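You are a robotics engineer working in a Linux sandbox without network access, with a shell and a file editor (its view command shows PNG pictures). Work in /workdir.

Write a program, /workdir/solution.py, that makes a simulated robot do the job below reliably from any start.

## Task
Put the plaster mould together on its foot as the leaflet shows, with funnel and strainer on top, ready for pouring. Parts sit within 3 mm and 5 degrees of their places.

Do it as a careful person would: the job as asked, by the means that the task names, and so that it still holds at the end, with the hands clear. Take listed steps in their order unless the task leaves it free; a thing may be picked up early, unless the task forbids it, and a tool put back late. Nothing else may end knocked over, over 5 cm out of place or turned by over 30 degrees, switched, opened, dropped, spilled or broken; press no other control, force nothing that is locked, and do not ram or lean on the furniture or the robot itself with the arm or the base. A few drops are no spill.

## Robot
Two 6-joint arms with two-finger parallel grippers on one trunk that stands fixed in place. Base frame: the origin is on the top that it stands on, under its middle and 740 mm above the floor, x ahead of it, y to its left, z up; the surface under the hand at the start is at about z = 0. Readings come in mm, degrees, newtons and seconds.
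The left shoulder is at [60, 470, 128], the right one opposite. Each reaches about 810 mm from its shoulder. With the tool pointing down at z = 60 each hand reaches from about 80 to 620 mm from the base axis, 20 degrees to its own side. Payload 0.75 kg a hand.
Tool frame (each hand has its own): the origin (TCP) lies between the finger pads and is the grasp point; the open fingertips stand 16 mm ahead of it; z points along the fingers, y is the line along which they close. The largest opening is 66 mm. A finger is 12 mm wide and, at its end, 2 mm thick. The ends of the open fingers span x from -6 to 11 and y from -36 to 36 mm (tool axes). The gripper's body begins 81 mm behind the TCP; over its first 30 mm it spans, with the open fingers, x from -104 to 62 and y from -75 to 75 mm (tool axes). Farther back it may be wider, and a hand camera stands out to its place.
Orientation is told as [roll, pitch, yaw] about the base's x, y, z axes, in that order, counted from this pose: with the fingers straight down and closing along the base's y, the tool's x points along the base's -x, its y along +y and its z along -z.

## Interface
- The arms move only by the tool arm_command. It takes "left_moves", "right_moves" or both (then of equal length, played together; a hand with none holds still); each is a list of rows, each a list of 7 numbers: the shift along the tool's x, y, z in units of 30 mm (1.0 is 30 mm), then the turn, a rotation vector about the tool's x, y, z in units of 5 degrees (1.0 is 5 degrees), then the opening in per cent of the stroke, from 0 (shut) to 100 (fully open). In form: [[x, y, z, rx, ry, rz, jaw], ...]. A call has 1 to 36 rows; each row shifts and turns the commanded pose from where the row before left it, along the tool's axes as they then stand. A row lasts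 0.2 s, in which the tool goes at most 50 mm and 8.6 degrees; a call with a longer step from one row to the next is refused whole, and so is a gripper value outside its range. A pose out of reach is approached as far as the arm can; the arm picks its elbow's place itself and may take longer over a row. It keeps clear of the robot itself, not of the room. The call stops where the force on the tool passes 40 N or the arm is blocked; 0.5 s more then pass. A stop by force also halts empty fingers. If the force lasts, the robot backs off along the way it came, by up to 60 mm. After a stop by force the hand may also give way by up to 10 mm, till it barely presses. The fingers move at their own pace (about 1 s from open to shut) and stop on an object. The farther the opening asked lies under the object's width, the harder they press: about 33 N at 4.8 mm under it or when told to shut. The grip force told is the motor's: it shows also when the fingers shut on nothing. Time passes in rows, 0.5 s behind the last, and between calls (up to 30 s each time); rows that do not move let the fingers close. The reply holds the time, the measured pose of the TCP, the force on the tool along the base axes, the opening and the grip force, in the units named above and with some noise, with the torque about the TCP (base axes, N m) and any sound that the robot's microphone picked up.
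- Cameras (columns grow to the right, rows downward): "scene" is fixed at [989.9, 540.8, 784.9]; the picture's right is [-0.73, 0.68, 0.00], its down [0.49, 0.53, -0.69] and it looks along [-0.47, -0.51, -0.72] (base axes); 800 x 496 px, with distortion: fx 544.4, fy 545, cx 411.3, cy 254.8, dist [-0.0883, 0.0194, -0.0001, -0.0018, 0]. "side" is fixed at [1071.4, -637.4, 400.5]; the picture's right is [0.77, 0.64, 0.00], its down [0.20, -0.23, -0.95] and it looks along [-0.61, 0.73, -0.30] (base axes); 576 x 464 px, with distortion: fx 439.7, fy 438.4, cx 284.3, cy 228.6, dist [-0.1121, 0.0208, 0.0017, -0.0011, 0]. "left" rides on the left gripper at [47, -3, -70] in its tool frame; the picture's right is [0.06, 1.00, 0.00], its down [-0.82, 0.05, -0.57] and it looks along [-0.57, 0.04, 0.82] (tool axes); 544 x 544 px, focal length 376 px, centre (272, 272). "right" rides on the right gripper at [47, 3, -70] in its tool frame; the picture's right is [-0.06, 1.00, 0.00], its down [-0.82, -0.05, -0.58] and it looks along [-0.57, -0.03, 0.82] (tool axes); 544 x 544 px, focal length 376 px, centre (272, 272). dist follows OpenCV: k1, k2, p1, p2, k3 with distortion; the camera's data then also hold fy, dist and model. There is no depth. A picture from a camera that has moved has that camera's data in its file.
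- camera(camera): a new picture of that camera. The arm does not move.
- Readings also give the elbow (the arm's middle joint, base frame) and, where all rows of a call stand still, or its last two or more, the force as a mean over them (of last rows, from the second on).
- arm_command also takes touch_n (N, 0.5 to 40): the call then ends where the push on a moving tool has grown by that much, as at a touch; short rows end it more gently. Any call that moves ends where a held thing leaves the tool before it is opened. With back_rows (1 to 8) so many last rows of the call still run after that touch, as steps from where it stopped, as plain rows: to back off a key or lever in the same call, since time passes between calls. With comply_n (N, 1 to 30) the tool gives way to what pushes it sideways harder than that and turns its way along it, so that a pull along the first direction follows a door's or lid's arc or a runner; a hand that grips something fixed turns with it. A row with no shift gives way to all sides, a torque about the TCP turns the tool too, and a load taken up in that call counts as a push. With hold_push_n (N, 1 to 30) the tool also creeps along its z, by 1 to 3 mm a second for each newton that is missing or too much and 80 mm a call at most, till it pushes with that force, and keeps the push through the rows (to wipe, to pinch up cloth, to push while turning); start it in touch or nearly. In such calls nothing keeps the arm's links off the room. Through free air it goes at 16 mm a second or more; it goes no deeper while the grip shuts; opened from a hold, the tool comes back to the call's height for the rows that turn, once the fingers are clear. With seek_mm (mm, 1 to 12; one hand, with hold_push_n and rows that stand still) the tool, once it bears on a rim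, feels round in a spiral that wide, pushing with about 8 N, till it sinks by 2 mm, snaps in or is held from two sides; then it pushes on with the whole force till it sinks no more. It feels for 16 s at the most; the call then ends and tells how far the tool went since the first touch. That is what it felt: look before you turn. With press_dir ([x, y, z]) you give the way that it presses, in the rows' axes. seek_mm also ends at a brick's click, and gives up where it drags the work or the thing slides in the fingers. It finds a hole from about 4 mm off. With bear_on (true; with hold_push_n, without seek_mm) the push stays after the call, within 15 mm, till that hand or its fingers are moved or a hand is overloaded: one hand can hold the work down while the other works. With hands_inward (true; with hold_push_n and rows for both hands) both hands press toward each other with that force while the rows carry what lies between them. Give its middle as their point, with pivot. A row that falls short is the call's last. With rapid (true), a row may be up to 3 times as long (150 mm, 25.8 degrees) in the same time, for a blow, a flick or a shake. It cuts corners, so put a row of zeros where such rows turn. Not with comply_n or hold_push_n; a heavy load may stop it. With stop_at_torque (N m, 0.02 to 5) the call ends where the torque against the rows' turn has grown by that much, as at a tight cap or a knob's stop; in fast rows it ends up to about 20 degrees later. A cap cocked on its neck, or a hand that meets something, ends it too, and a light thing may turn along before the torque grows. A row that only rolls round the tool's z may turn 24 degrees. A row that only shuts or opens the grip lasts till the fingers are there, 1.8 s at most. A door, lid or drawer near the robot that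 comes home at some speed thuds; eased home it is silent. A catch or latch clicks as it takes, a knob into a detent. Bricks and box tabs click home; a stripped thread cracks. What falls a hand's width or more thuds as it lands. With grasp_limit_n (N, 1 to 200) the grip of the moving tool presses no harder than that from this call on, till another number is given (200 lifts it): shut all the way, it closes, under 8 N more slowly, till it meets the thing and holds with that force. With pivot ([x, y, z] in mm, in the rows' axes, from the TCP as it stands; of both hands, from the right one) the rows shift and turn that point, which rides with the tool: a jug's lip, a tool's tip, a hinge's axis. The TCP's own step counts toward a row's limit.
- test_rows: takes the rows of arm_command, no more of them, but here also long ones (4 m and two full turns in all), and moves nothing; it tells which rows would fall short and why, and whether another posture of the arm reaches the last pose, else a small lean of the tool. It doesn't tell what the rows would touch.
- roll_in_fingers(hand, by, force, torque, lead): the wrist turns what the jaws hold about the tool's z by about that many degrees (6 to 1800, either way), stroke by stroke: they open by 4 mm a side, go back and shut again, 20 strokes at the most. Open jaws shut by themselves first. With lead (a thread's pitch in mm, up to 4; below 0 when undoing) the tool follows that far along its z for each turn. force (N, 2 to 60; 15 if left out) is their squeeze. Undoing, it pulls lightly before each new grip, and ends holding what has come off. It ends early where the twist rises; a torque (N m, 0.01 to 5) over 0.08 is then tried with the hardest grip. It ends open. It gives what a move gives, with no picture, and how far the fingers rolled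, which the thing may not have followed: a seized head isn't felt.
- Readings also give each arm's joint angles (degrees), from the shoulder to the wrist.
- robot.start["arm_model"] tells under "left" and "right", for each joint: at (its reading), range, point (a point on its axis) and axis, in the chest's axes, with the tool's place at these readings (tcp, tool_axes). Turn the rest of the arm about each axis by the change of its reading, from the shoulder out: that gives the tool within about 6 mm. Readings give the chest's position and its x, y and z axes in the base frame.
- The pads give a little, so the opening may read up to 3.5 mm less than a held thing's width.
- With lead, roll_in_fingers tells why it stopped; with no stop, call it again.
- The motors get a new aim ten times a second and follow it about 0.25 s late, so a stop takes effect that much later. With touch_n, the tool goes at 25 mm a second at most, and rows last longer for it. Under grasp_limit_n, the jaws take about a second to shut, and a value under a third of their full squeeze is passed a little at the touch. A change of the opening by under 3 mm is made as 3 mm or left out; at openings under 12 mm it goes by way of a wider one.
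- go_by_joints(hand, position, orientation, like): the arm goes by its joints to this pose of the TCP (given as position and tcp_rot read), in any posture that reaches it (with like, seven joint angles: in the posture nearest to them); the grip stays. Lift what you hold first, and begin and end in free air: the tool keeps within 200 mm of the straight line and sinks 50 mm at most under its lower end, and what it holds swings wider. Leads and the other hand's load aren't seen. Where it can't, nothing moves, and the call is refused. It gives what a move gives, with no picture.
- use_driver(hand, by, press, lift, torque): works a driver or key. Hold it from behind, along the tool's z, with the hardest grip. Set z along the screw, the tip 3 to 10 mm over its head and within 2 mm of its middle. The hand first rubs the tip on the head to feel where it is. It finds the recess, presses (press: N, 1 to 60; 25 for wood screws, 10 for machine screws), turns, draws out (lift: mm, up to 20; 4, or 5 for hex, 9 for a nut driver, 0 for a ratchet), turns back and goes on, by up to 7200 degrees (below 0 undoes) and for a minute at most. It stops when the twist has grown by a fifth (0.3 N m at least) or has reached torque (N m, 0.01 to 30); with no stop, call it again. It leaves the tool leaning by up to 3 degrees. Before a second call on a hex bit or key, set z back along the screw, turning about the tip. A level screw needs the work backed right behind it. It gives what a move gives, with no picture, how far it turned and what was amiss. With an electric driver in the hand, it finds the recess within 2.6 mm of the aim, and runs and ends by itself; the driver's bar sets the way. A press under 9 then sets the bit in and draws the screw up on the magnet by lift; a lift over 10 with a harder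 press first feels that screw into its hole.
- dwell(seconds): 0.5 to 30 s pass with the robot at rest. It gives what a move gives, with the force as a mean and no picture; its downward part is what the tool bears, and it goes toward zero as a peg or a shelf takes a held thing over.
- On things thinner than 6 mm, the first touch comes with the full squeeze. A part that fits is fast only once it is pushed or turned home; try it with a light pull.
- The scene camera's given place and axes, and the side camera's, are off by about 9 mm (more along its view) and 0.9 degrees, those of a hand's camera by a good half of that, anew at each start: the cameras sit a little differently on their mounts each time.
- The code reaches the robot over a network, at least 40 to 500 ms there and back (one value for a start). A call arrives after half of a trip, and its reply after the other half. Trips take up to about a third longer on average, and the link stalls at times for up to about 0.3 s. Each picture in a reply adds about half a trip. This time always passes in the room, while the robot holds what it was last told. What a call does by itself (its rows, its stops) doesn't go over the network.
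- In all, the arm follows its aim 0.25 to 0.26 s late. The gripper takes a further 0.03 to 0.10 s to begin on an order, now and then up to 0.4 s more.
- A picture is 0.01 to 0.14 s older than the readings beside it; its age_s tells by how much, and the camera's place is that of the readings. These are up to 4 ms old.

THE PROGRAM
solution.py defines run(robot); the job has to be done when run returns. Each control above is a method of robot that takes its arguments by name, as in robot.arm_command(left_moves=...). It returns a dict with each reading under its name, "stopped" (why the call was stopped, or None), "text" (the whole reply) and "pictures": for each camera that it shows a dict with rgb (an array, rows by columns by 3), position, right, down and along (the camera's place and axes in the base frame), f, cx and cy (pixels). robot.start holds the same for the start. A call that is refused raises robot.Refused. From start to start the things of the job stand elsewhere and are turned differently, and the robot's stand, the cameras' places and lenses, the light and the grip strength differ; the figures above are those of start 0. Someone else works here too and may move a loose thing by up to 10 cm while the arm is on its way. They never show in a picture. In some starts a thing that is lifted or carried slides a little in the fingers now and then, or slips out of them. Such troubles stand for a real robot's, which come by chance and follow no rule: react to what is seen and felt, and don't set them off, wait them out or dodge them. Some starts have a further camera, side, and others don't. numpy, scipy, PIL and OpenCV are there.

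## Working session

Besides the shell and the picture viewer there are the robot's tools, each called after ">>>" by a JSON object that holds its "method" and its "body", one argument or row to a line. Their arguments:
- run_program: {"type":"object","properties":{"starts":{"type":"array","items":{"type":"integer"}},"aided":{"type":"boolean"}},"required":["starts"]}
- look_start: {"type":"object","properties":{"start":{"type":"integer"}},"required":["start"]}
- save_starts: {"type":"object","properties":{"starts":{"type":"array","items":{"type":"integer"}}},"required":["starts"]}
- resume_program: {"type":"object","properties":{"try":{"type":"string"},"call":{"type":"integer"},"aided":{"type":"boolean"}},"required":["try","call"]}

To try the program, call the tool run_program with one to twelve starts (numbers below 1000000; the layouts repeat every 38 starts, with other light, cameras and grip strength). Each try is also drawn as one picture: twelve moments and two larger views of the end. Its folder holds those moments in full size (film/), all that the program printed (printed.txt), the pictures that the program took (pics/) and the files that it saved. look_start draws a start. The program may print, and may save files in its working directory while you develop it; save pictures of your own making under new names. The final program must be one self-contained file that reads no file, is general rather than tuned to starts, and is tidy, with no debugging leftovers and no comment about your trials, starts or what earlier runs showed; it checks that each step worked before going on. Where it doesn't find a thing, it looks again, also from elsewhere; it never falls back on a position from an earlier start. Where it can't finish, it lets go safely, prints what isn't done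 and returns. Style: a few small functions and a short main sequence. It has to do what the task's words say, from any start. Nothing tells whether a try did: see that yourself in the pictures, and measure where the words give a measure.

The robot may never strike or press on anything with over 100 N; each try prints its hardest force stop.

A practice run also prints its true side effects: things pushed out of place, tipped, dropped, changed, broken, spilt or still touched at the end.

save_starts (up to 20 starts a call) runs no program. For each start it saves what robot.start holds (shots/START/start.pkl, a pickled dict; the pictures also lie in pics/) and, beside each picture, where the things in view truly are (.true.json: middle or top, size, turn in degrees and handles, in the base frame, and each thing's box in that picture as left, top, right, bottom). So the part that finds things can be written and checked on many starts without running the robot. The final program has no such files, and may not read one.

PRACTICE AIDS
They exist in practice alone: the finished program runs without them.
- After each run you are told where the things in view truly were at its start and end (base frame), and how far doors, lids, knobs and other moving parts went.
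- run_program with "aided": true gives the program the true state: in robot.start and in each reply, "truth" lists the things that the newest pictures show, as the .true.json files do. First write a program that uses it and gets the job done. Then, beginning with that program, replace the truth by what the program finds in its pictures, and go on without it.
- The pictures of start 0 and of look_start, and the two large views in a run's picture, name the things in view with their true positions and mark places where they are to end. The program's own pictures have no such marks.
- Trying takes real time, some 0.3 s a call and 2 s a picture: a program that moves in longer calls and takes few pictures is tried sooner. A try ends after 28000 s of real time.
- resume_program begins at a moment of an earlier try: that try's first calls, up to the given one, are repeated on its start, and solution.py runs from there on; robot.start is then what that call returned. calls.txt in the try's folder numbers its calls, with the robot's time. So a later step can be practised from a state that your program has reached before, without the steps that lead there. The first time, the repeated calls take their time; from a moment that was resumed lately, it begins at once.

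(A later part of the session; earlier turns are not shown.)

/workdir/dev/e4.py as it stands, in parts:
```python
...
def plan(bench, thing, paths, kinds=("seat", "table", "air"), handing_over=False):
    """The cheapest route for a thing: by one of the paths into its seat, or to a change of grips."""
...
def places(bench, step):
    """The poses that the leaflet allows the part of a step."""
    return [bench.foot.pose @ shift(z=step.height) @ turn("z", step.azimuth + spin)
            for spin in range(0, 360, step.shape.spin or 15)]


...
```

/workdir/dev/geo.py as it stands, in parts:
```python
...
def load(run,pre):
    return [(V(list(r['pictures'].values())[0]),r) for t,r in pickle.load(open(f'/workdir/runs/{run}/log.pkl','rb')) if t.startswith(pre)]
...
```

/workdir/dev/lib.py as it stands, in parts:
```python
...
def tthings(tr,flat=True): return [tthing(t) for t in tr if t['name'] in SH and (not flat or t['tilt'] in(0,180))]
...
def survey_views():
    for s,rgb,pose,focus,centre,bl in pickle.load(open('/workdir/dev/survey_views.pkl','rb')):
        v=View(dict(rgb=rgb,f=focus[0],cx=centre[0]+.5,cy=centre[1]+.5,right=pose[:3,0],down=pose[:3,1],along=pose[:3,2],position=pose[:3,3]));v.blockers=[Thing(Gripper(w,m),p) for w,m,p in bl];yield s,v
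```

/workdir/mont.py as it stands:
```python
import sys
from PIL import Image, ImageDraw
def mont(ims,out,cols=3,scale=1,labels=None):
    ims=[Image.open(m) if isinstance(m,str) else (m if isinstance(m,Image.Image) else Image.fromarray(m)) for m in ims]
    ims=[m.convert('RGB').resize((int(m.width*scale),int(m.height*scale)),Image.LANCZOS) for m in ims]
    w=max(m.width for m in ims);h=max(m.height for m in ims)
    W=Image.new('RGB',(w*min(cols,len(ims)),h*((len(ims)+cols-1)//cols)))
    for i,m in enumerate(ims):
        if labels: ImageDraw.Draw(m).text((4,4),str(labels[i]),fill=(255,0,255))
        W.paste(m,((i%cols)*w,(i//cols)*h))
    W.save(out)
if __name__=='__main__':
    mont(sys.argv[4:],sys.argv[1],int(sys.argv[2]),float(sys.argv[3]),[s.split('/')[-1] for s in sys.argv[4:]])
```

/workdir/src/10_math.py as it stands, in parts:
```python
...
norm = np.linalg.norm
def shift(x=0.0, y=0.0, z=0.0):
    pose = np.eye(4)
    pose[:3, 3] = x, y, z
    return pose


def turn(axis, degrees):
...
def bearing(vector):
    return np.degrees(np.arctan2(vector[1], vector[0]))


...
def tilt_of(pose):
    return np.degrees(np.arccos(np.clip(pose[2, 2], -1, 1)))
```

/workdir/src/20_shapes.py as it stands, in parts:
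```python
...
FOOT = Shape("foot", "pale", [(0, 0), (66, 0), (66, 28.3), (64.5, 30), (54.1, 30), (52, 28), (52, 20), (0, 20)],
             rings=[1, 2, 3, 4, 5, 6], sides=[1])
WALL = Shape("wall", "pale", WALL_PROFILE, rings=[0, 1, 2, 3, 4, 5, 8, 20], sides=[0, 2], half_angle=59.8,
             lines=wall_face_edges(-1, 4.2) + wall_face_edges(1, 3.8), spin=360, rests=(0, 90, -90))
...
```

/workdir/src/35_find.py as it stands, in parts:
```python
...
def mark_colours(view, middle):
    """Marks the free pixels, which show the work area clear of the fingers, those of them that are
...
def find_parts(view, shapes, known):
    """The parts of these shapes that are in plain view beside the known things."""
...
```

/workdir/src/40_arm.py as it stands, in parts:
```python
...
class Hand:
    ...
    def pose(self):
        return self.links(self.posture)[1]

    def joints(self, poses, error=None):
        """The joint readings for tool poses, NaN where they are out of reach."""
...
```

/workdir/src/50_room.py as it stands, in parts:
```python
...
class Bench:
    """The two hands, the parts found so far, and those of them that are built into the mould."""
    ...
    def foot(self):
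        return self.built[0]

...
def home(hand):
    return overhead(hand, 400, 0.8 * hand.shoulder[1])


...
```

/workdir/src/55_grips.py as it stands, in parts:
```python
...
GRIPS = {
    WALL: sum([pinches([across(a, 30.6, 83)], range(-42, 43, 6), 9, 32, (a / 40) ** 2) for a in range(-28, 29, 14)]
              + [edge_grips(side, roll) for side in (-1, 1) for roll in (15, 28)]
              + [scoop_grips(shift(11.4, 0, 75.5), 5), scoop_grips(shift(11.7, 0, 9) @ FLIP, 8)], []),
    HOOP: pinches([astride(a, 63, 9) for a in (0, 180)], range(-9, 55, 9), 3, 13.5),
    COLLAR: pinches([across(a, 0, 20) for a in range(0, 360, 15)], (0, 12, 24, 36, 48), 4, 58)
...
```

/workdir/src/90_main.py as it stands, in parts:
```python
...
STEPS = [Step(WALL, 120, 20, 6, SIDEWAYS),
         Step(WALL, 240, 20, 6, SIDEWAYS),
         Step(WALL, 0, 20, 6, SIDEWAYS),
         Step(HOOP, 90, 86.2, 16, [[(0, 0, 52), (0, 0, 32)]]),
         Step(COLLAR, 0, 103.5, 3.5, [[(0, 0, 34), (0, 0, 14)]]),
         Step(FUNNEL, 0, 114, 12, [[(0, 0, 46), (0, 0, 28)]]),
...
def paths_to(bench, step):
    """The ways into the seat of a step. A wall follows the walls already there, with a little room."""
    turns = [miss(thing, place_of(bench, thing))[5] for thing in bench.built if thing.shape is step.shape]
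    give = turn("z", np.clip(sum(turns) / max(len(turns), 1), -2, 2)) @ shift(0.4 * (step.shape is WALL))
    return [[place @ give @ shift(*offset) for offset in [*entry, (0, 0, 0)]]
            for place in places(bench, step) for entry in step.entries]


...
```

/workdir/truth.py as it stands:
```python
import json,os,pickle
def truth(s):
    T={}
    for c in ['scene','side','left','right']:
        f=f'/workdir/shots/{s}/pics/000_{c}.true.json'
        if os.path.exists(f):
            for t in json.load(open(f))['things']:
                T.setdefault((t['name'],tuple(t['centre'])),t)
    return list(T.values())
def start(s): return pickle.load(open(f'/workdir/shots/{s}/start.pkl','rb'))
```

```bash
cd /workdir/dev; cat > t21.py <<'EOF'
from lib import *
exec(open('../src/90_main.py').read())
from multiprocessing import Pool
class Rb: pass
def bench_for(s):
    rb=Rb();rb.start=start(s);b=Bench(rb);b.things=tthings(truth(s),False)
    b.built=[t for t in b.things if t.shape is FOOT];b.foot.pose=shift(*b.foot.pose[:3,3]);b.middle=b.foot.pose[1,3]
    b.spots=[(x,y) for x in range(340,620,20) for y in range(-560,561,20) if abs(y-b.middle)<120 or abs(y-b.middle)>460]
    for h in b.hands:
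        p=home(h);h.reading=dict(h.reading);h.reading[h.side+'_position']=p[:3,3];h.reading[h.side+'_tcp_rot']=Rotation.from_matrix(p[:3,:3]*[-1,1,-1]).as_euler('xyz',degrees=True)
    return b
if __name__=='__main__':
  V=list(survey_views())
  for i in (30,35,44,56):
    s,v=V[i];b=bench_for(s%38);mark_colours(v,b.middle);t=[f for f in find_parts(v,[WALL],[]) if tilt_of(f.pose)>45][0]
    b.things=[o for o in b.things if norm(o.pivot-t.pivot)>50]+[t];t0=time.time();r=plan(b,t,paths_to(b,STEPS[2]))
    print(s%38,t.pivot,'top toward',bearing(t.pose[:3,2]),'x up',t.pose[2,0],r.kind,r.cost,r.hand and (r.hand.side,r.grip.cost,r.grip.opening,r.grip.pose[:3,3],r.path[-1][:3,3],r.hand.joints(t.pose@r.grip.pose)),'%.0fs'%(time.time()-t0))
EOF
python t21.py
```

```text
16 [ 555.37 -477.9    21.45] top toward -110.86594733806078 x up -0.9999380862697653 table 8.400464385334677 ('right', np.float64(5.36), 56, array([ 14.72, -23.87,  86.02]), array([532.34, -91.42,   0.  ]), array([ -21.48,   21.52,  113.78,   69.43,   45.27, -153.05])) 2s
19 [ 577.39 -482.17   21.08] top toward -66.28449221429294 x up 0.9999552438944768 None inf None 2s
31 [ 569.23 -482.56   20.11] top toward -89.59226137340235 x up 0.9998709931406718 table 8.33271538728564 ('right', 5.0, 66.0, array([47.93,  3.6 , 72.22]), array([ 370.41, -120.  ,    0.  ]), array([-22.48,  52.  ,  61.89,  51.96,  94.89, 147.35])) 1s
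34 [ 544.99 -427.1    19.56] top toward -121.5575369187228 x up 0.9993944303080449 table 8.056124689340006 ('right', 5.0, 66.0, array([47.93, -3.6 , 72.22]), array([351.42, -52.34,   0.  ]), array([-17.93,  28.52, 107.87,  75.13,  57.74, -39.49])) 1s
```

```bash
cd /workdir/dev; cat > t22.py <<'EOF'
from t21 import *
cv2.setNumThreads(1)
def setup(s,k=2):
    b=bench_for(s);W=[t for t in b.things if t.shape is WALL]
    for t,st in zip(W[:k],STEPS): t.pose=places(b,st)[0];t.step=st;b.built.append(t)
    return b,W[2]
def lie(t,rest,x,y,yaw,z=0): t.pose=shift(x,y,z)@turn('z',yaw)@t.shape.rests[rest]
def job(a):
    s,rest,x,y,yaw=a;b,t=setup(s);lie(t,rest,x,y,yaw,10*(170<abs(y-b.middle)<410));r=plan(b,t,paths_to(b,STEPS[2]))
    return '.' if not r.hand else ('?' if r.cost>=20 else r.kind[0].upper() if r.hand.side=='left' else r.kind[0])
if __name__=='__main__':
    b,t=setup(19);lie(t,2,577,-482,114);print(bearing(t.pose[:3,2]));r=plan(b,t,paths_to(b,STEPS[2]));print(r.kind,r.cost,r.hand and (r.hand.side,r.path[-1][:3,3]))
    h=b.hands[1]
    for g in GRIPS[WALL][-4:]: print(h.joints(t.pose@g.pose),h.joints(t.pose@g.pose@shift(z=-45)))
    P=Pool(2)
    for x,y in [(577,-482),(400,-350),(520,-230),(620,-330),(380,-120),(470,-125),(560,-110)]:
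        print(x,y,[''.join(P.map(job,[(10,rest,x,y,yaw) for yaw in range(0,360,30)])) for rest in (1,2)],flush=True)
EOF
OMP_NUM_THREADS=1 OPENBLAS_NUM_THREADS=1 timeout 560 python t22.py
```

```text
-66.0
air 11.575267132213384 ('right', array([ 470., -183.,  160.]))
[-18.14    nan    nan    nan    nan    nan] [-20.66    nan    nan    nan    nan    nan]
[-17.7   nan   nan   nan   nan   nan] [-20.22    nan    nan    nan    nan    nan]
[ 21.9   38.43  89.11 -65.56  70.2   32.63] [ 26.59  35.84  88.67 -62.47  74.94  31.52]
[  21.87   37.34   91.25  -65.93   69.74 -146.35] [  26.63   34.71   90.81  -62.7    74.5  -147.53]
577 -482 ['.ttttttttttt', '.tttaa.aattt']
400 -350 ['tttttttttttt', '..tttt..ata.']
520 -230 ['t..ttttttttt', 't.tttaa.aaat']
620 -330 ['..tttttttttt', 'ttttaaaaaatt']
380 -120 ['tt.....ttttt', '...ttt...aaa']
470 -125 ['t....ttttttt', '..ttt...aaa.']
560 -110 ['.....ttttttt', '.ttt...aaa..']
```

>>> {"method": "run_program", "body": {
  "starts": [10,0,16,31,1,4],
  "aided": true
}}

```text
start 10: the program ran to its end; ended at 1057 s after 476 calls; force stops 0; side effects: vm funnel is still touched; picture: runs/016_start10/film.png
truly, at the start (base frame, mm): mould foot middle [470.0, -10.0, 15.0], turned 90.0 degrees; mould wall middle [591.0, -352.0, 55.0], turned 105.0 degrees; mould wall middle [497.0, -249.0, 55.0], turned -170.0 degrees; mould wall middle [394.0, -347.0, 55.0], turned 50.0 degrees; mould hoop middle [590.0, 245.0, 19.0], turned 100.0 degrees; pouring collar middle [510.0, 350.0, 25.0], turned 90.0 degrees; slip funnel middle [460.0, 225.0, 42.0], turned 180.0 degrees; slip strainer middle [370.0, 402.0, 21.0], turned 66.0 degrees; mould leaflet middle [171.0, -2.0, 133.0], turned 88.0 degrees; mould fittings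 board middle [495.0, 280.0, 5.0], turned 90.0 degrees; mould wall board middle [495.0, -300.0, 5.0], turned 90.0 degrees
truly, at the end (base frame, mm): mould foot middle [470.0, -7.0, 15.0], turned 90.0 degrees; mould wall middle [500.0, -5.0, 65.0], turned -60.0 degrees; mould wall middle [456.0, 17.0, 65.0], turned 60.0 degrees; mould wall middle [459.0, -33.0, 65.0], turned 179.0 degrees; mould hoop middle [472.0, -7.0, 95.0], turned 89.0 degrees; pouring collar middle [471.0, -8.0, 119.0], turned 90.0 degrees; slip funnel middle [470.0, -8.0, 197.0], turned 4.0 degrees; slip strainer middle [370.0, 402.0, 21.0], turned 66.0 degrees; mould leaflet middle [171.0, -2.0, 133.0], turned 88.0 degrees; mould wall board middle [495.0, -300.0, 5.0], turned 90.0 degrees; mould fittings board middle [495.0, 280.0, 5.0], turned 90.0 degrees
Trouble: the right arm cannot reach there
Trouble: stopped in row 5 (right hand): the held thing left the tool
Trouble: stopped in row 8 (right hand): the held thing left the tool
Trouble: stopped in row 5 (right hand): the held thing left the tool
Trouble: the wall is not in the fingers
Trouble: stopped in row 5 (right hand): the held thing left the tool
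Trouble: the mould is not where it was
Trouble: the left arm falls short
Trouble: row 1 steps farther than a row can; nothing moved
Trouble: row 1 steps farther than a row can; nothing moved
Trouble: row 1 steps farther than a row can; nothing moved
Trouble: row 1 steps farther than a row can; nothing moved
Trouble: row 1 steps farther than a row can; nothing moved
Trouble: row 1 steps farther than a row can; nothing moved
Trouble: row 1 steps farther than a row can; nothing moved
Trouble: row 1 steps farther than a row can; nothing moved
Trouble: row 1 steps farther than a row can; nothing moved
Trouble: row 1 steps farther than a row can; nothing moved
Trouble: row 1 steps farther than a row can; nothing moved
Trouble: row 1 steps farther than a row can; nothing moved
Trouble: row 1 steps farther than a row can; nothing moved
Trouble: row 1 steps farther than a row can; nothing moved
Trouble: row 1 steps farther than a row can; nothing moved
Trouble: row 1 steps farther than a row can; nothing moved
Trouble: row 1 steps farther than a row can; nothing moved
Trouble: row 1 steps farther than a row can; nothing moved
Trouble: row 1 steps farther than a row can; nothing moved
Trouble: row 1 steps farther than a row can; nothing moved
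Trouble: row 1 steps farther than a row can; nothing moved
Trouble: row 1 steps farther than a row can; nothing moved
Trouble: the right arm falls short
Trouble: row 1 steps farther than a row can; nothing moved
Trouble: row 1 steps farther than a row can; nothing moved
Trouble: row 1 steps farther than a row can; nothing moved
Trouble: row 1 steps farther than a row can; nothing moved
Not in place: funnel, strainer

start 0: the program ran to its end; ended at 686 s after 265 calls; force stops 0; side effects: none; picture: runs/016_start0/film.png
truly, at the start (base frame, mm): mould foot middle [470.0, 40.0, 15.0], turned 90.0 degrees; mould wall middle [586.0, -317.0, 55.0], turned -174.0 degrees; mould wall middle [497.0, -199.0, 55.0], turned -170.0 degrees; mould wall middle [394.0, -297.0, 55.0], turned 50.0 degrees; mould hoop middle [590.0, 295.0, 19.0], turned 100.0 degrees; pouring collar middle [510.0, 400.0, 25.0], turned 90.0 degrees; slip funnel middle [460.0, 275.0, 42.0], turned 180.0 degrees; slip strainer middle [380.0, 391.0, 21.0], turned -11.0 degrees; mould leaflet middle [164.0, 66.0, 133.0], turned 91.0 degrees; mould wall board middle [495.0, -250.0, 5.0], turned 90.0 degrees; mould fittings board middle [495.0, 330.0, 5.0], turned 90.0 degrees
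truly, at the end (base frame, mm): mould foot middle [470.0, 40.0, 15.0], turned 90.0 degrees; mould wall middle [499.0, 39.0, 65.0], turned -63.0 degrees; mould wall middle [454.0, 64.0, 65.0], turned 60.0 degrees; mould wall middle [456.0, 14.0, 65.0], turned 178.0 degrees; mould hoop middle [471.0, 39.0, 95.0], turned 89.0 degrees; pouring collar middle [470.0, 38.0, 119.0], turned 91.0 degrees; slip funnel middle [471.0, 37.0, 146.0], turned 60.0 degrees; slip strainer middle [473.0, 64.0, 178.0], turned 87.0 degrees; mould fittings board middle [495.0, 330.0, 5.0], turned 90.0 degrees; mould wall board middle [495.0, -250.0, 5.0], turned 90.0 degrees
Trouble: no clear way for the right arm
The mould is ready for pouring.

start 16: the program ran to its end; ended at 780 s after 314 calls; force stops 0; side effects: none; picture: runs/016_start16/film.png
truly, at the start (base frame, mm): mould foot middle [470.0, -10.0, 15.0], turned 90.0 degrees; mould wall middle [558.0, -479.0, 21.0], turned 159.0 degrees; mould wall middle [497.0, -249.0, 55.0], turned -170.0 degrees; mould wall middle [394.0, -347.0, 55.0], turned 50.0 degrees; mould hoop middle [590.0, 245.0, 19.0], turned 100.0 degrees; pouring collar middle [510.0, 350.0, 25.0], turned 90.0 degrees; slip funnel middle [460.0, 225.0, 42.0], turned 180.0 degrees; slip strainer middle [384.0, 372.0, 21.0], turned 65.0 degrees; mould leaflet middle [173.0, -4.0, 133.0], turned 90.0 degrees; mould fittings board middle [495.0, 280.0, 5.0], turned 90.0 degrees; mould wall board middle [495.0, -300.0, 5.0], turned 90.0 degrees
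truly, at the end (base frame, mm): mould foot middle [470.0, -10.0, 15.0], turned 90.0 degrees; mould wall middle [499.0, -8.0, 65.0], turned -59.0 degrees; mould wall middle [455.0, 14.0, 65.0], turned 60.0 degrees; mould wall middle [458.0, -37.0, 65.0], turned -179.0 degrees; mould hoop middle [471.0, -11.0, 95.0], turned 91.0 degrees; pouring collar middle [471.0, -11.0, 119.0], turned 179.0 degrees; slip funnel middle [472.0, -11.0, 146.0], turned 76.0 degrees; slip strainer middle [471.0, 15.0, 178.0], turned 90.0 degrees; mould wall board middle [494.0, -292.0, 5.0], turned 91.0 degrees; mould fittings board middle [495.0, 280.0, 5.0], turned 90.0 degrees
Trouble: stopped in row 5 (right hand): the held thing left the tool
Trouble: the strainer is not in its place
The mould is ready for pouring.

start 31: the program ran to its end; ended at 743 s after 295 calls; force stops 0; side effects: none; picture: runs/016_start31/film.png
truly, at the start (base frame, mm): mould foot middle [470.0, -10.0, 15.0], turned 90.0 degrees; mould wall middle [567.0, -483.0, 20.0], turned 1.0 degrees; mould wall middle [497.0, -249.0, 55.0], turned -170.0 degrees; mould wall middle [394.0, -347.0, 55.0], turned 50.0 degrees; mould hoop middle [590.0, 245.0, 19.0], turned 100.0 degrees; pouring collar middle [510.0, 350.0, 25.0], turned 90.0 degrees; slip funnel middle [460.0, 225.0, 42.0], turned 180.0 degrees; slip strainer middle [314.0, 394.0, 16.0], turned 71.0 degrees; mould leaflet middle [190.0, -10.0, 133.0], turned 90.0 degrees; mould fittings board middle [495.0, 280.0, 5.0], turned 90.0 degrees; mould wall board middle [495.0, -300.0, 5.0], turned 90.0 degrees
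truly, at the end (base frame, mm): mould foot middle [470.0, -10.0, 15.0], turned 90.0 degrees; mould wall middle [499.0, -8.0, 65.0], turned -60.0 degrees; mould wall middle [455.0, 13.0, 65.0], turned 60.0 degrees; mould wall middle [458.0, -37.0, 65.0], turned -180.0 degrees; mould hoop middle [471.0, -11.0, 95.0], turned 89.0 degrees; pouring collar middle [470.0, -12.0, 119.0], turned 90.0 degrees; slip funnel middle [471.0, -11.0, 146.0], turned 79.0 degrees; slip strainer middle [473.0, 16.0, 178.0], turned 88.0 degrees; mould wall board middle [495.0, -300.0, 5.0], turned 90.0 degrees; mould fittings board middle [495.0, 280.0, 5.0], turned 90.0 degrees
Trouble: stopped in row 17 (left hand): the held thing left the tool
The mould is ready for pouring.

start 1: the program ran to its end; ended at 427 s after 158 calls; force stops 0; side effects: none; picture: runs/016_start1/film.png
truly, at the start (base frame, mm): mould foot middle [470.0, 90.0, 15.0], turned 90.0 degrees; mould wall middle [520.0, -300.0, 55.0], turned 70.0 degrees; mould wall middle [497.0, -149.0, 55.0], turned -170.0 degrees; mould wall middle [394.0, -247.0, 55.0], turned 50.0 degrees; mould hoop middle [590.0, 345.0, 19.0], turned 100.0 degrees; pouring collar middle [510.0, 450.0, 25.0], turned 90.0 degrees; slip funnel middle [460.0, 325.0, 42.0], turned 180.0 degrees; slip strainer middle [328.0, 452.0, 19.0], turned 111.0 degrees; mould leaflet middle [170.0, 103.0, 133.0], turned 91.0 degrees; mould wall board middle [495.0, -200.0, 5.0], turned 90.0 degrees; mould fittings board middle [495.0, 380.0, 5.0], turned 90.0 degrees
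truly, at the end (base frame, mm): mould foot middle [470.0, 90.0, 15.0], turned 90.0 degrees; mould wall middle [520.0, -300.0, 55.0], turned 70.0 degrees; mould wall middle [454.0, 114.0, 65.0], turned 60.0 degrees; mould wall middle [384.0, -17.0, 45.0], turned 105.0 degrees; mould hoop middle [590.0, 345.0, 19.0], turned 100.0 degrees; pouring collar middle [510.0, 450.0, 25.0], turned 90.0 degrees; slip funnel middle [460.0, 325.0, 42.0], turned 180.0 degrees; slip strainer middle [328.0, 452.0, 19.0], turned 111.0 degrees; mould fittings board middle [495.0, 380.0, 5.0], turned 90.0 degrees; mould wall board middle [495.0, -200.0, 5.0], turned 90.0 degrees; mould leaflet middle [170.0, 103.0, 133.0], turned 91.0 degrees
Trouble: the right hand has nowhere to look from
Trouble: the right hand has nowhere to look from
Trouble: no clear way for the right arm
Trouble: the left arm cannot reach there
Trouble: the left arm cannot reach there
Trouble: the left arm cannot reach there
Trouble: the left arm cannot reach there
Trouble: the left arm cannot reach there
Trouble: the left arm cannot reach there
Trouble: the left arm cannot reach there
Trouble: the left arm cannot reach there
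Trouble: the left arm cannot reach there
Trouble: the left arm cannot reach there
Trouble: the left arm cannot reach there
Trouble: the left arm cannot reach there
Trouble: the left arm cannot reach there
Trouble: the left arm cannot reach there
Trouble: the left arm cannot reach there
Trouble: the left arm cannot reach there
Trouble: the left arm cannot reach there
Trouble: the left arm cannot reach there
Trouble: the left arm cannot reach there
Trouble: the left arm cannot reach there
Trouble: the left arm cannot reach there
Trouble: the left arm cannot reach there
Trouble: the left arm cannot reach there
Trouble: the left arm cannot reach there
Trouble: the left arm cannot reach there
Trouble: the left arm cannot reach there
Trouble: the left arm cannot reach there
Not in place: wall, wall, hoop, collar, funnel, strainer

start 4: the program ran to its end; ended at 681 s after 309 calls; force stops 0; side effects: none; picture: runs/016_start4/film.png
truly, at the start (base frame, mm): mould foot middle [470.0, -10.0, 15.0], turned 90.0 degrees; mould wall middle [591.0, -352.0, 55.0], turned 105.0 degrees; mould wall middle [497.0, -249.0, 55.0], turned -170.0 degrees; mould wall middle [394.0, -347.0, 55.0], turned 50.0 degrees; mould hoop middle [613.0, 382.0, 19.0], turned 90.0 degrees; pouring collar middle [510.0, 350.0, 25.0], turned 90.0 degrees; slip funnel middle [460.0, 225.0, 42.0], turned 180.0 degrees; slip strainer middle [353.0, 412.0, 18.0], turned 64.0 degrees; mould leaflet middle [161.0, 12.0, 133.0], turned 91.0 degrees; mould fittings board middle [495.0, 280.0, 5.0], turned 90.0 degrees; mould wall board middle [495.0, -300.0, 5.0], turned 90.0 degrees
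truly, at the end (base frame, mm): mould foot middle [470.0, -10.0, 15.0], turned 90.0 degrees; mould wall middle [499.0, -8.0, 65.0], turned -61.0 degrees; mould wall middle [455.0, 14.0, 65.0], turned 59.0 degrees; mould wall middle [457.0, -36.0, 65.0], turned 179.0 degrees; mould hoop middle [472.0, -11.0, 95.0], turned 89.0 degrees; pouring collar middle [469.0, 14.0, 125.0], turned -161.0 degrees; slip funnel middle [356.0, -66.0, 32.0], turned 76.0 degrees; slip strainer middle [353.0, 412.0, 17.0], turned 63.0 degrees; mould wall board middle [495.0, -300.0, 5.0], turned 90.0 degrees; mould leaflet middle [161.0, 12.0, 133.0], turned 91.0 degrees; mould fittings board middle [495.0, 280.0, 5.0], turned 90.0 degrees
Trouble: the mould is not where it was
Trouble: the left arm falls short
Trouble: row 1 steps farther than a row can; nothing moved
Trouble: row 1 steps farther than a row can; nothing moved
Trouble: row 1 steps farther than a row can; nothing moved
Trouble: row 1 steps farther than a row can; nothing moved
Trouble: row 1 steps farther than a row can; nothing moved
Trouble: row 1 steps farther than a row can; nothing moved
Trouble: row 1 steps farther than a row can; nothing moved
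Trouble: row 1 steps farther than a row can; nothing moved
Trouble: row 1 steps farther than a row can; nothing moved
Trouble: row 1 steps farther than a row can; nothing moved
Trouble: row 1 steps farther than a row can; nothing moved
Trouble: row 1 steps farther than a row can; nothing moved
Trouble: row 1 steps farther than a row can; nothing moved
Trouble: row 1 steps farther than a row can; nothing moved
Trouble: row 1 steps farther than a row can; nothing moved
Trouble: row 1 steps farther than a row can; nothing moved
Trouble: row 1 steps farther than a row can; nothing moved
Trouble: row 1 steps farther than a row can; nothing moved
Trouble: row 1 steps farther than a row can; nothing moved
Trouble: row 1 steps farther than a row can; nothing moved
Trouble: row 1 steps farther than a row can; nothing moved
Trouble: row 1 steps farther than a row can; nothing moved
Trouble: row 1 steps farther than a row can; nothing moved
Trouble: row 1 steps farther than a row can; nothing moved
Trouble: row 1 steps farther than a row can; nothing moved
Trouble: row 1 steps farther than a row can; nothing moved
Trouble: row 1 steps farther than a row can; nothing moved
Trouble: row 1 steps farther than a row can; nothing moved
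Trouble: row 1 steps farther than a row can; nothing moved
Trouble: row 1 steps farther than a row can; nothing moved
Not in place: funnel, strainer
```

```bash
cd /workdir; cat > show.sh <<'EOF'
#!/bin/bash
# show.sh run [from to] : compact debug log
awk -v a=${2:-0} -v b=${3:-99999} '$1+0>=a && $1+0<=b' runs/$1/dbg.txt | grep -v "${4:-XXXX}" | sed 's/  */ /g; s/\[ /[/g' | cut -c1-150 | awk '{k=$0; sub(/^ *[0-9]+ /,"",k); if(k!=p) print; p=k}'
EOF
chmod +x show.sh; ./show.sh 016_start10 0 2000 "sight\|  at \|built\|locate\|survey\|est-true"
```

```text
 57 PLAN wall seat right cost 0.61 grip az 10 lean 18 goal [477. -23.3 20. ] yaw 120.0 tilt 0.0 call 14
 82 jaw right 0 -> 31.0
 84 PLAN wall seat right cost 0.21 grip az 10 lean 18 goal [477. -23.3 20. ] yaw 120.0 tilt 0.0 call 24
 119 TROUBLE the right arm cannot reach there call 31
 122 jaw left 66 -> 65.9
 124 jaw right 0 -> 30.8
 126 PLAN wall table right cost 2.47 grip az 10 lean 18 goal [350.4 -120. 0. ] yaw 0.0 tilt 0.0 call 35
 145 jaw right 45 -> 44.5
 148 PLAN wall seat right cost 0.60 grip az 12 lean 18 goal [477. -23.3 20. ] yaw 120.0 tilt 0.0 call 43
 166 jaw right 0 -> 31.4
 168 PLAN wall seat right cost 0.00 grip az 12 lean 18 goal [477. -23.3 20. ] yaw 120.0 tilt 0.0 call 54
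 199 jaw right 45 -> 45.2
 202 PLAN wall seat right cost 0.98 grip az 18 lean 18 goal [477. -24. 20.] yaw -120.3 tilt 0.0 call 75
 216 jaw right 0 -> 31.4
 218 PLAN wall seat right cost 0.22 grip az 18 lean 18 goal [477. -24. 20.] yaw -120.3 tilt 0.0 call 84
 246 jaw right 45 -> 45.2
 249 PLAN wall table right cost 3.16 grip az 8 lean 6 goal [350.4 -120. 0. ] yaw 0.0 tilt 0.0 call 102
 278 jaw right 0 -> 30.2
 280 PLAN wall table right cost 3.12 grip az 8 lean 6 goal [350.4 -120. 0. ] yaw 0.0 tilt 0.0 call 114
 304 jaw right 44 -> 43.9
 306 PLAN wall seat right cost 1.49 grip az -29 lean 30 goal [477.6 -23.7 20. ] yaw 0.2 tilt 0.0 call 123
 318 jaw right 0 -> 30.6
 318 STOPPED arm_command stopped in row 5 (right hand): the held thing left the tool; the commanded pose is now the measured one
 320 TROUBLE stopped in row 5 (right hand): the held thing left the tool call 131
 322 jaw left 66 -> 65.9
 325 jaw right 0 -> 0.0
 327 jaw right 14 -> 14.1
 338 PLAN wall seat right cost 1.64 grip az -29 lean 30 goal [477.6 -23.7 20. ] yaw 0.2 tilt 0.0 call 138
 360 jaw right 0 -> 30.2
 362 PLAN wall seat right cost 0.00 grip az -29 lean 30 goal [477.6 -23.7 20. ] yaw 0.2 tilt 0.0 call 150
 366 STOPPED arm_command stopped in row 8 (right hand): the held thing left the tool; the commanded pose is now the measured one
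 369 TROUBLE stopped in row 8 (right hand): the held thing left the tool call 153
 372 jaw left 66 -> 65.9
 374 jaw right 0 -> 0.0
 376 jaw right 14 -> 14.1
 386 PLAN wall table right cost 9.51 grip az -58 lean 48 goal [510.4 -140. 0. ] yaw 0.0 tilt 0.0 call 159
 415 jaw right 0 -> 23.4
 415 STOPPED arm_command stopped in row 5 (right hand): the held thing left the tool; the commanded pose is now the measured one
 418 TROUBLE stopped in row 5 (right hand): the held thing left the tool call 176
 420 jaw left 66 -> 65.9
 422 jaw right 0 -> 0.0
 425 jaw right 14 -> 14.1
 432 PLAN wall table right cost 10.13 grip az -58 lean 48 goal [354.4 -134.8 0. ] yaw 30.0 tilt 0.0 call 182
 462 jaw right 0 -> 0.0
 462 TROUBLE the wall is not in the fingers call 198
 464 jaw left 66 -> 65.9
 466 jaw right 0 -> 0.0
 468 jaw right 14 -> 14.1
 476 PLAN wall table right cost 11.48 grip az -53 lean 60 goal [334.4 -94.8 0. ] yaw 30.0 tilt 0.0 call 204
 512 jaw right 0 -> 23.0
 514 PLAN wall table right cost 3.80 grip az -53 lean 60 goal [354.4 -134.8 0. ] yaw 30.0 tilt 0.0 call 223
 532 jaw right 37 -> 36.9
 534 PLAN wall seat right cost 1.85 grip az -29 lean 30 goal [477.6 -23.7 20. ] yaw 0.2 tilt 0.0 call 230
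 553 jaw right 0 -> 31.2
 555 PLAN wall seat right cost 0.00 grip az -29 lean 30 goal [477.6 -23.7 20. ] yaw 0.2 tilt 0.0 call 244
 559 STOPPED arm_command stopped in row 5 (right hand): the held thing left the tool; the commanded pose is now the measured one
 562 TROUBLE stopped in row 5 (right hand): the held thing left the tool call 247
 564 jaw left 66 -> 65.9
 566 jaw right 0 -> 0.0
 569 jaw right 14 -> 14.1
 578 PLAN wall table right cost 12.75 grip az -57 lean 72 goal [550.4 -320. 0. ] yaw 0.0 tilt 0.0 call 253
 614 jaw right 0 -> 29.4
 617 PLAN wall table right cost 3.77 grip az -57 lean 72 goal [345.2 -105.6 0. ] yaw 60.0 tilt 0.0 call 273
 641 jaw right 43 -> 43.3
 643 PLAN wall seat right cost 1.74 grip az -40 lean 30 goal [477.6 -23.7 20. ] yaw 0.2 tilt 0.0 call 283
 663 jaw right 0 -> 30.8
 665 PLAN wall seat right cost 0.06 grip az -40 lean 30 goal [477.6 -23.7 20. ] yaw 0.2 tilt 0.0 call 293
 697 jaw right 45 -> 44.5
 700 PLAN hoop seat left cost 0.43 grip az -0 lean 18 goal [477.2 -23.7 86.2] yaw 90.0 tilt 0.0 call 313
 720 jaw left 0 -> 13.5
 722 PLAN hoop seat left cost 0.00 grip az -0 lean 18 goal [477.2 -23.7 86.2] yaw 90.0 tilt 0.0 call 323
 747 jaw left 28 -> 27.4
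 750 PLAN collar seat left cost 0.92 grip az 150 lean 24 goal [477.2 -23.7 103.5] yaw 0.0 tilt 0.0 call 338
 774 jaw left 0 -> 56.4
 776 PLAN collar seat left cost 0.31 grip az 150 lean 24 goal [477.2 -23.7 103.5] yaw 0.0 tilt 0.0 call 350
 815 jaw left 66 -> 65.9
 818 PLAN funnel air left cost 2.94 grip az 90 lean 180 goal [470. 146.3 160. ] yaw -110.0 tilt 90.0 call 368
 851 jaw left 0 -> 25.6
 852 PLAN funnel air left cost 2.94 grip az 90 lean 180 goal [470. 146.3 160. ] yaw -110.0 tilt 90.0 call 378
 867 PLAN funnel seat right cost 1.44 grip az -103 lean 36 goal [477.2 -23.7 114. ] yaw 0.0 tilt 0.0 call 380
 888 jaw right 0 -> 4.0
 891 jaw left 40 -> 39.5
 893 PLAN funnel seat right cost 0.00 grip az -103 lean 36 goal [477.2 -23.7 114. ] yaw 0.0 tilt 0.0 call 391
 930 TROUBLE the mould is not where it was call 398
 932 jaw left 66 -> 65.5
 934 jaw right 0 -> 3.6
 942 TROUBLE the left arm falls short call 403
 944 jaw left 66 -> 64.8
 1043 PLAN funnel aside right cost 3.33 grip az -103 lean 36 goal [381.5 -120.4 0.6] yaw 90.9 tilt 2.7 call 447
 1056 TROUBLE the right arm falls short call 450
 1056 END cpu 104 views 130
```

```bash
cd /workdir; ./show.sh 016_start4 440 2000 "  at \|built"; ./show.sh 016_start1 180 430 "sight\|  at \|built" | head -30
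```

```text
 447 sight 71 funnel 0.80 moved [5.9 1.2 3.1 0.6 -0.2 -0.8] est-true [2.2 1.6 5.1] yaw 0.0 truetilt 90
 449 sight 72 funnel 0.79 moved [-0.2 0.1 0.3 -0. 0. -0. ] est-true [2. 1.8 6.3] yaw 0.0 truetilt 90
 451 sight 73 funnel 0.77 moved [-0.7 -0.4 0.2 -0. 0. 0.6] est-true [1.3 0.4 6.5] yaw 0.0 truetilt 90
 454 jaw right 0 -> 4.2
 456 jaw left 40 -> 39.5
 458 sight 74 funnel 0.30 moved [-0. -0. -0. -0. -0. -0.] est-true [-3.5 -0.5 -1.5] yaw 0.0 truetilt 89
 458 sight 74 funnel 0.75 moved [4.5 1.5 7.5 -0.2 0.1 -0.6] est-true [1.1 1. 6. ] yaw 0.0 truetilt 89
 458 PLAN funnel seat right cost 0.00 grip az -103 lean 36 goal [473.5 -19.3 114. ] yaw 0.0 tilt 0.0 call 196
 465 locate 75 left [-0.7 0.3 0.2 4.1 1.4 0.4 4.1 -16.8 2.4] [0.67, 0.67, 0.0, 0.78, 0.5, 0.77]
 496 TROUBLE the mould is not where it was call 204
 499 jaw left 66 -> 65.5
 501 jaw right 0 -> 3.8
 502 sight 77 funnel 0.88 moved [-0.8 1.9 2. 0.1 -0.1 -0. ] est-true [0.4 1.7 6.5] yaw 0.0 truetilt 2
 507 TROUBLE the left arm falls short call 209
 509 jaw left 66 -> 64.8
 624 PLAN funnel aside right cost 3.43 grip az -103 lean 36 goal [359.7 -80.3 0.1] yaw 75.3 tilt 0.7 call 265
 651 sight 78 funnel 0.95 moved [0.7 0.9 -0.1 -0.7 0.3 0. ] est-true [1.7 -0.5 3.8] yaw 0.0 truetilt 3
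 660 jaw right 18 -> 18.2
 681 END cpu 73 views 78
 180 jaw left 0 -> 30.6
 182 PLAN wall seat left cost 0.00 grip az 9 lean 12 goal [466.6 84.8 20. ] yaw 120.0 tilt 0.0 call 57
 204 locate 18 right [-0.9 -0.4 0.7 3.1 1.8 2.2 5.4 -6.1 0.6] [0.76]
 232 jaw left 45 -> 44.7
 240 survey 25 left [-0.1 0.1 -0. -0.4 2.2 -0.6 4.5 -7.7 -0.2] ['foot', 'wall', 'wall', 'wall', 'strainer', 'funnel', 'collar', 'hoop']
 240 foot [466.8 84.4 0. ] yaw 0.0 tilt 0.0 0.74 est-true [0. 0. 0.] yaw 0.0 truetilt 0
 240 wall [399.7 -278. 8.5] yaw 110.7 tilt 0.0 0.71 est-true [-2.6 0.4 -1.5] yaw 0.7 truetilt 0
 240 wall [535.2 -323.2 8.8] yaw 131.0 tilt 0.0 0.84 est-true [-1.4 2.5 -1.2] yaw 1.0 truetilt 0
 240 strainer [337.1 421.8 10. ] yaw 110.5 tilt 20.4 0.82 est-true [-0.4 -0.6 -2.4] yaw -0.5 truetilt 21
 240 funnel [457.1 317.8 69.9] yaw 180.0 tilt 179.9 0.83 est-true [0.3 -1.7 -4.1] yaw 0.0 truetilt 180
 240 collar [506.4 443.1 9. ] yaw -0.0 tilt 0.0 0.84 est-true [-0.4 -1.4 -0.8] yaw 0.0 truetilt 0
 240 hoop [587.6 338. 4.9] yaw 100.1 tilt 0.3 0.88 est-true [0.8 -1.5 -5.1] yaw 0.1 truetilt 0
 240 PLAN wall table right cost 1.70 grip az -5 lean 6 goal [408.6 -27.7 0. ] yaw 165.0 tilt 0.0 call 77
 273 jaw right 0 -> 30.6
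 275 PLAN wall table right cost 1.66 grip az -5 lean 6 goal [408.6 -27.7 0. ] yaw 165.0 tilt 0.0 call 87
 291 jaw right 45 -> 44.4
 294 PLAN wall seat left cost 0.16 grip az 4 lean 12 goal [466.6 84.1 20. ] yaw -120.4 tilt 0.0 call 95
 322 jaw left 0 -> 30.6
 324 PLAN wall seat left cost 0.00 grip az 4 lean 12 goal [466.6 84.1 20. ] yaw -120.4 tilt 0.0 call 111
 324 TROUBLE the right hand has nowhere to look from call 111
 326 jaw left 0 -> 30.6
 331 jaw right 66 -> 65.4
 331 PLAN wall seat left cost 0.00 grip az 4 lean 12 goal [466.6 84.1 20. ] yaw -120.4 tilt 0.0 call 115
 331 TROUBLE the right hand has nowhere to look from call 115
 334 jaw left 0 -> 30.6
 338 jaw right 66 -> 65.4
 338 PLAN wall seat left cost 0.00 grip az 4 lean 12 goal [466.6 84.1 20. ] yaw -120.4 tilt 0.0 call 119
 338 TROUBLE no clear way for the right arm call 119
 344 jaw left 0 -> 30.6
 344 TROUBLE the left arm cannot reach there call 120
```

```bash
cd /workdir/dev; cat > mv.py <<'EOF'
from lib import *
M=pickle.load(open(f'../runs/{sys.argv[1]}/moves.pkl','rb'));a,b=map(int,sys.argv[2:4])
np.set_printoptions(precision=0)
for m in M:
    if a<=m['call']<=b: print(m['call'],m['side'][0],len(m['path']),m['load'],'from',m['q0'],'to',m['path'][-1],'miss',m['got']-m['path'][-1],'at',m['read'][:3,3],'F',np.array(m['F']))
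EOF
python mv.py 016_start4 196 212; python mv.py 016_start10 391 404; cd ..; ls runs/016_start4/*07[5-7]*; python mont.py v/a.png 3 0.8 runs/016_start4/d075_locate.jpg $(ls runs/016_start4/pics/*.png | sort -t/ -k4 -n | tail -3 | head -2) runs/016_start4/film/{08,09,10}*
```

```text
197 l 29 None from [ -8.  41.  80. -88.  98.  30.] to [-14.  40.  71. -99.  91. -65.] miss [-0.  0. -0.  0. -0. -1.] at [527. 153. 234.] F [-14.   3.   1.]
201 l 77 None from [-14.  41.  71. -98.  91. -65.] to [-19. -24. 104.  10.  61. 161.] miss [ 1. -0.  1. -1. -1.  1.] at [402. 387. 319.] F [-2.  1. -3.]
203 r 46 funnel from [ 55.  38.  61.  24.  34. -29.] to [  55.   34.   47.  -29.   81. -124.] miss [ 0.  0. -1.  0.  0. -0.] at [465. -54. 221.] F [ -9. -15.  -6.]
207 r 5 funnel from [  55.   35.   46.  -29.   81. -125.] to [  55.   37.   38.  -28.   87. -128.] miss [-0. -0.  1.  0. -1.  0.] at [463. -53. 242.] F [ -9. -14.  -7.]
392 l 29 None from [ -7.  42.  80. -89. 101.  30.] to [-12.  42.  69. -99.  95. -65.] miss [ 0.  0. -0.  0. -0. -0.] at [529. 169. 240.] F [-14.   4.  -0.]
395 l 69 None from [-12.  42.  69. -99.  94. -65.] to [-17. -24. 103.   9.  64. 163.] miss [ 0. -1. -0. -0.  1.  0.] at [395. 396. 325.] F [ 6. -3.  5.]
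397 r 46 funnel from [ 54.  38.  61.  30.  34. -34.] to [  55.   36.   45.  -27.   83. -126.] miss [ 0. -0. -1.  1.  0. -1.] at [464. -51. 218.] F [0. 1. 4.]
401 r 5 funnel from [  55.   36.   44.  -27.   83. -127.] to [  55.   38.   35.  -26.   89. -130.] miss [-0.  1. -1.  0.  1. -1.] at [464. -49. 239.] F [-12. -17. -10.]
runs/016_start4/d075_locate.jpg
runs/016_start4/d077_sight.jpg
```

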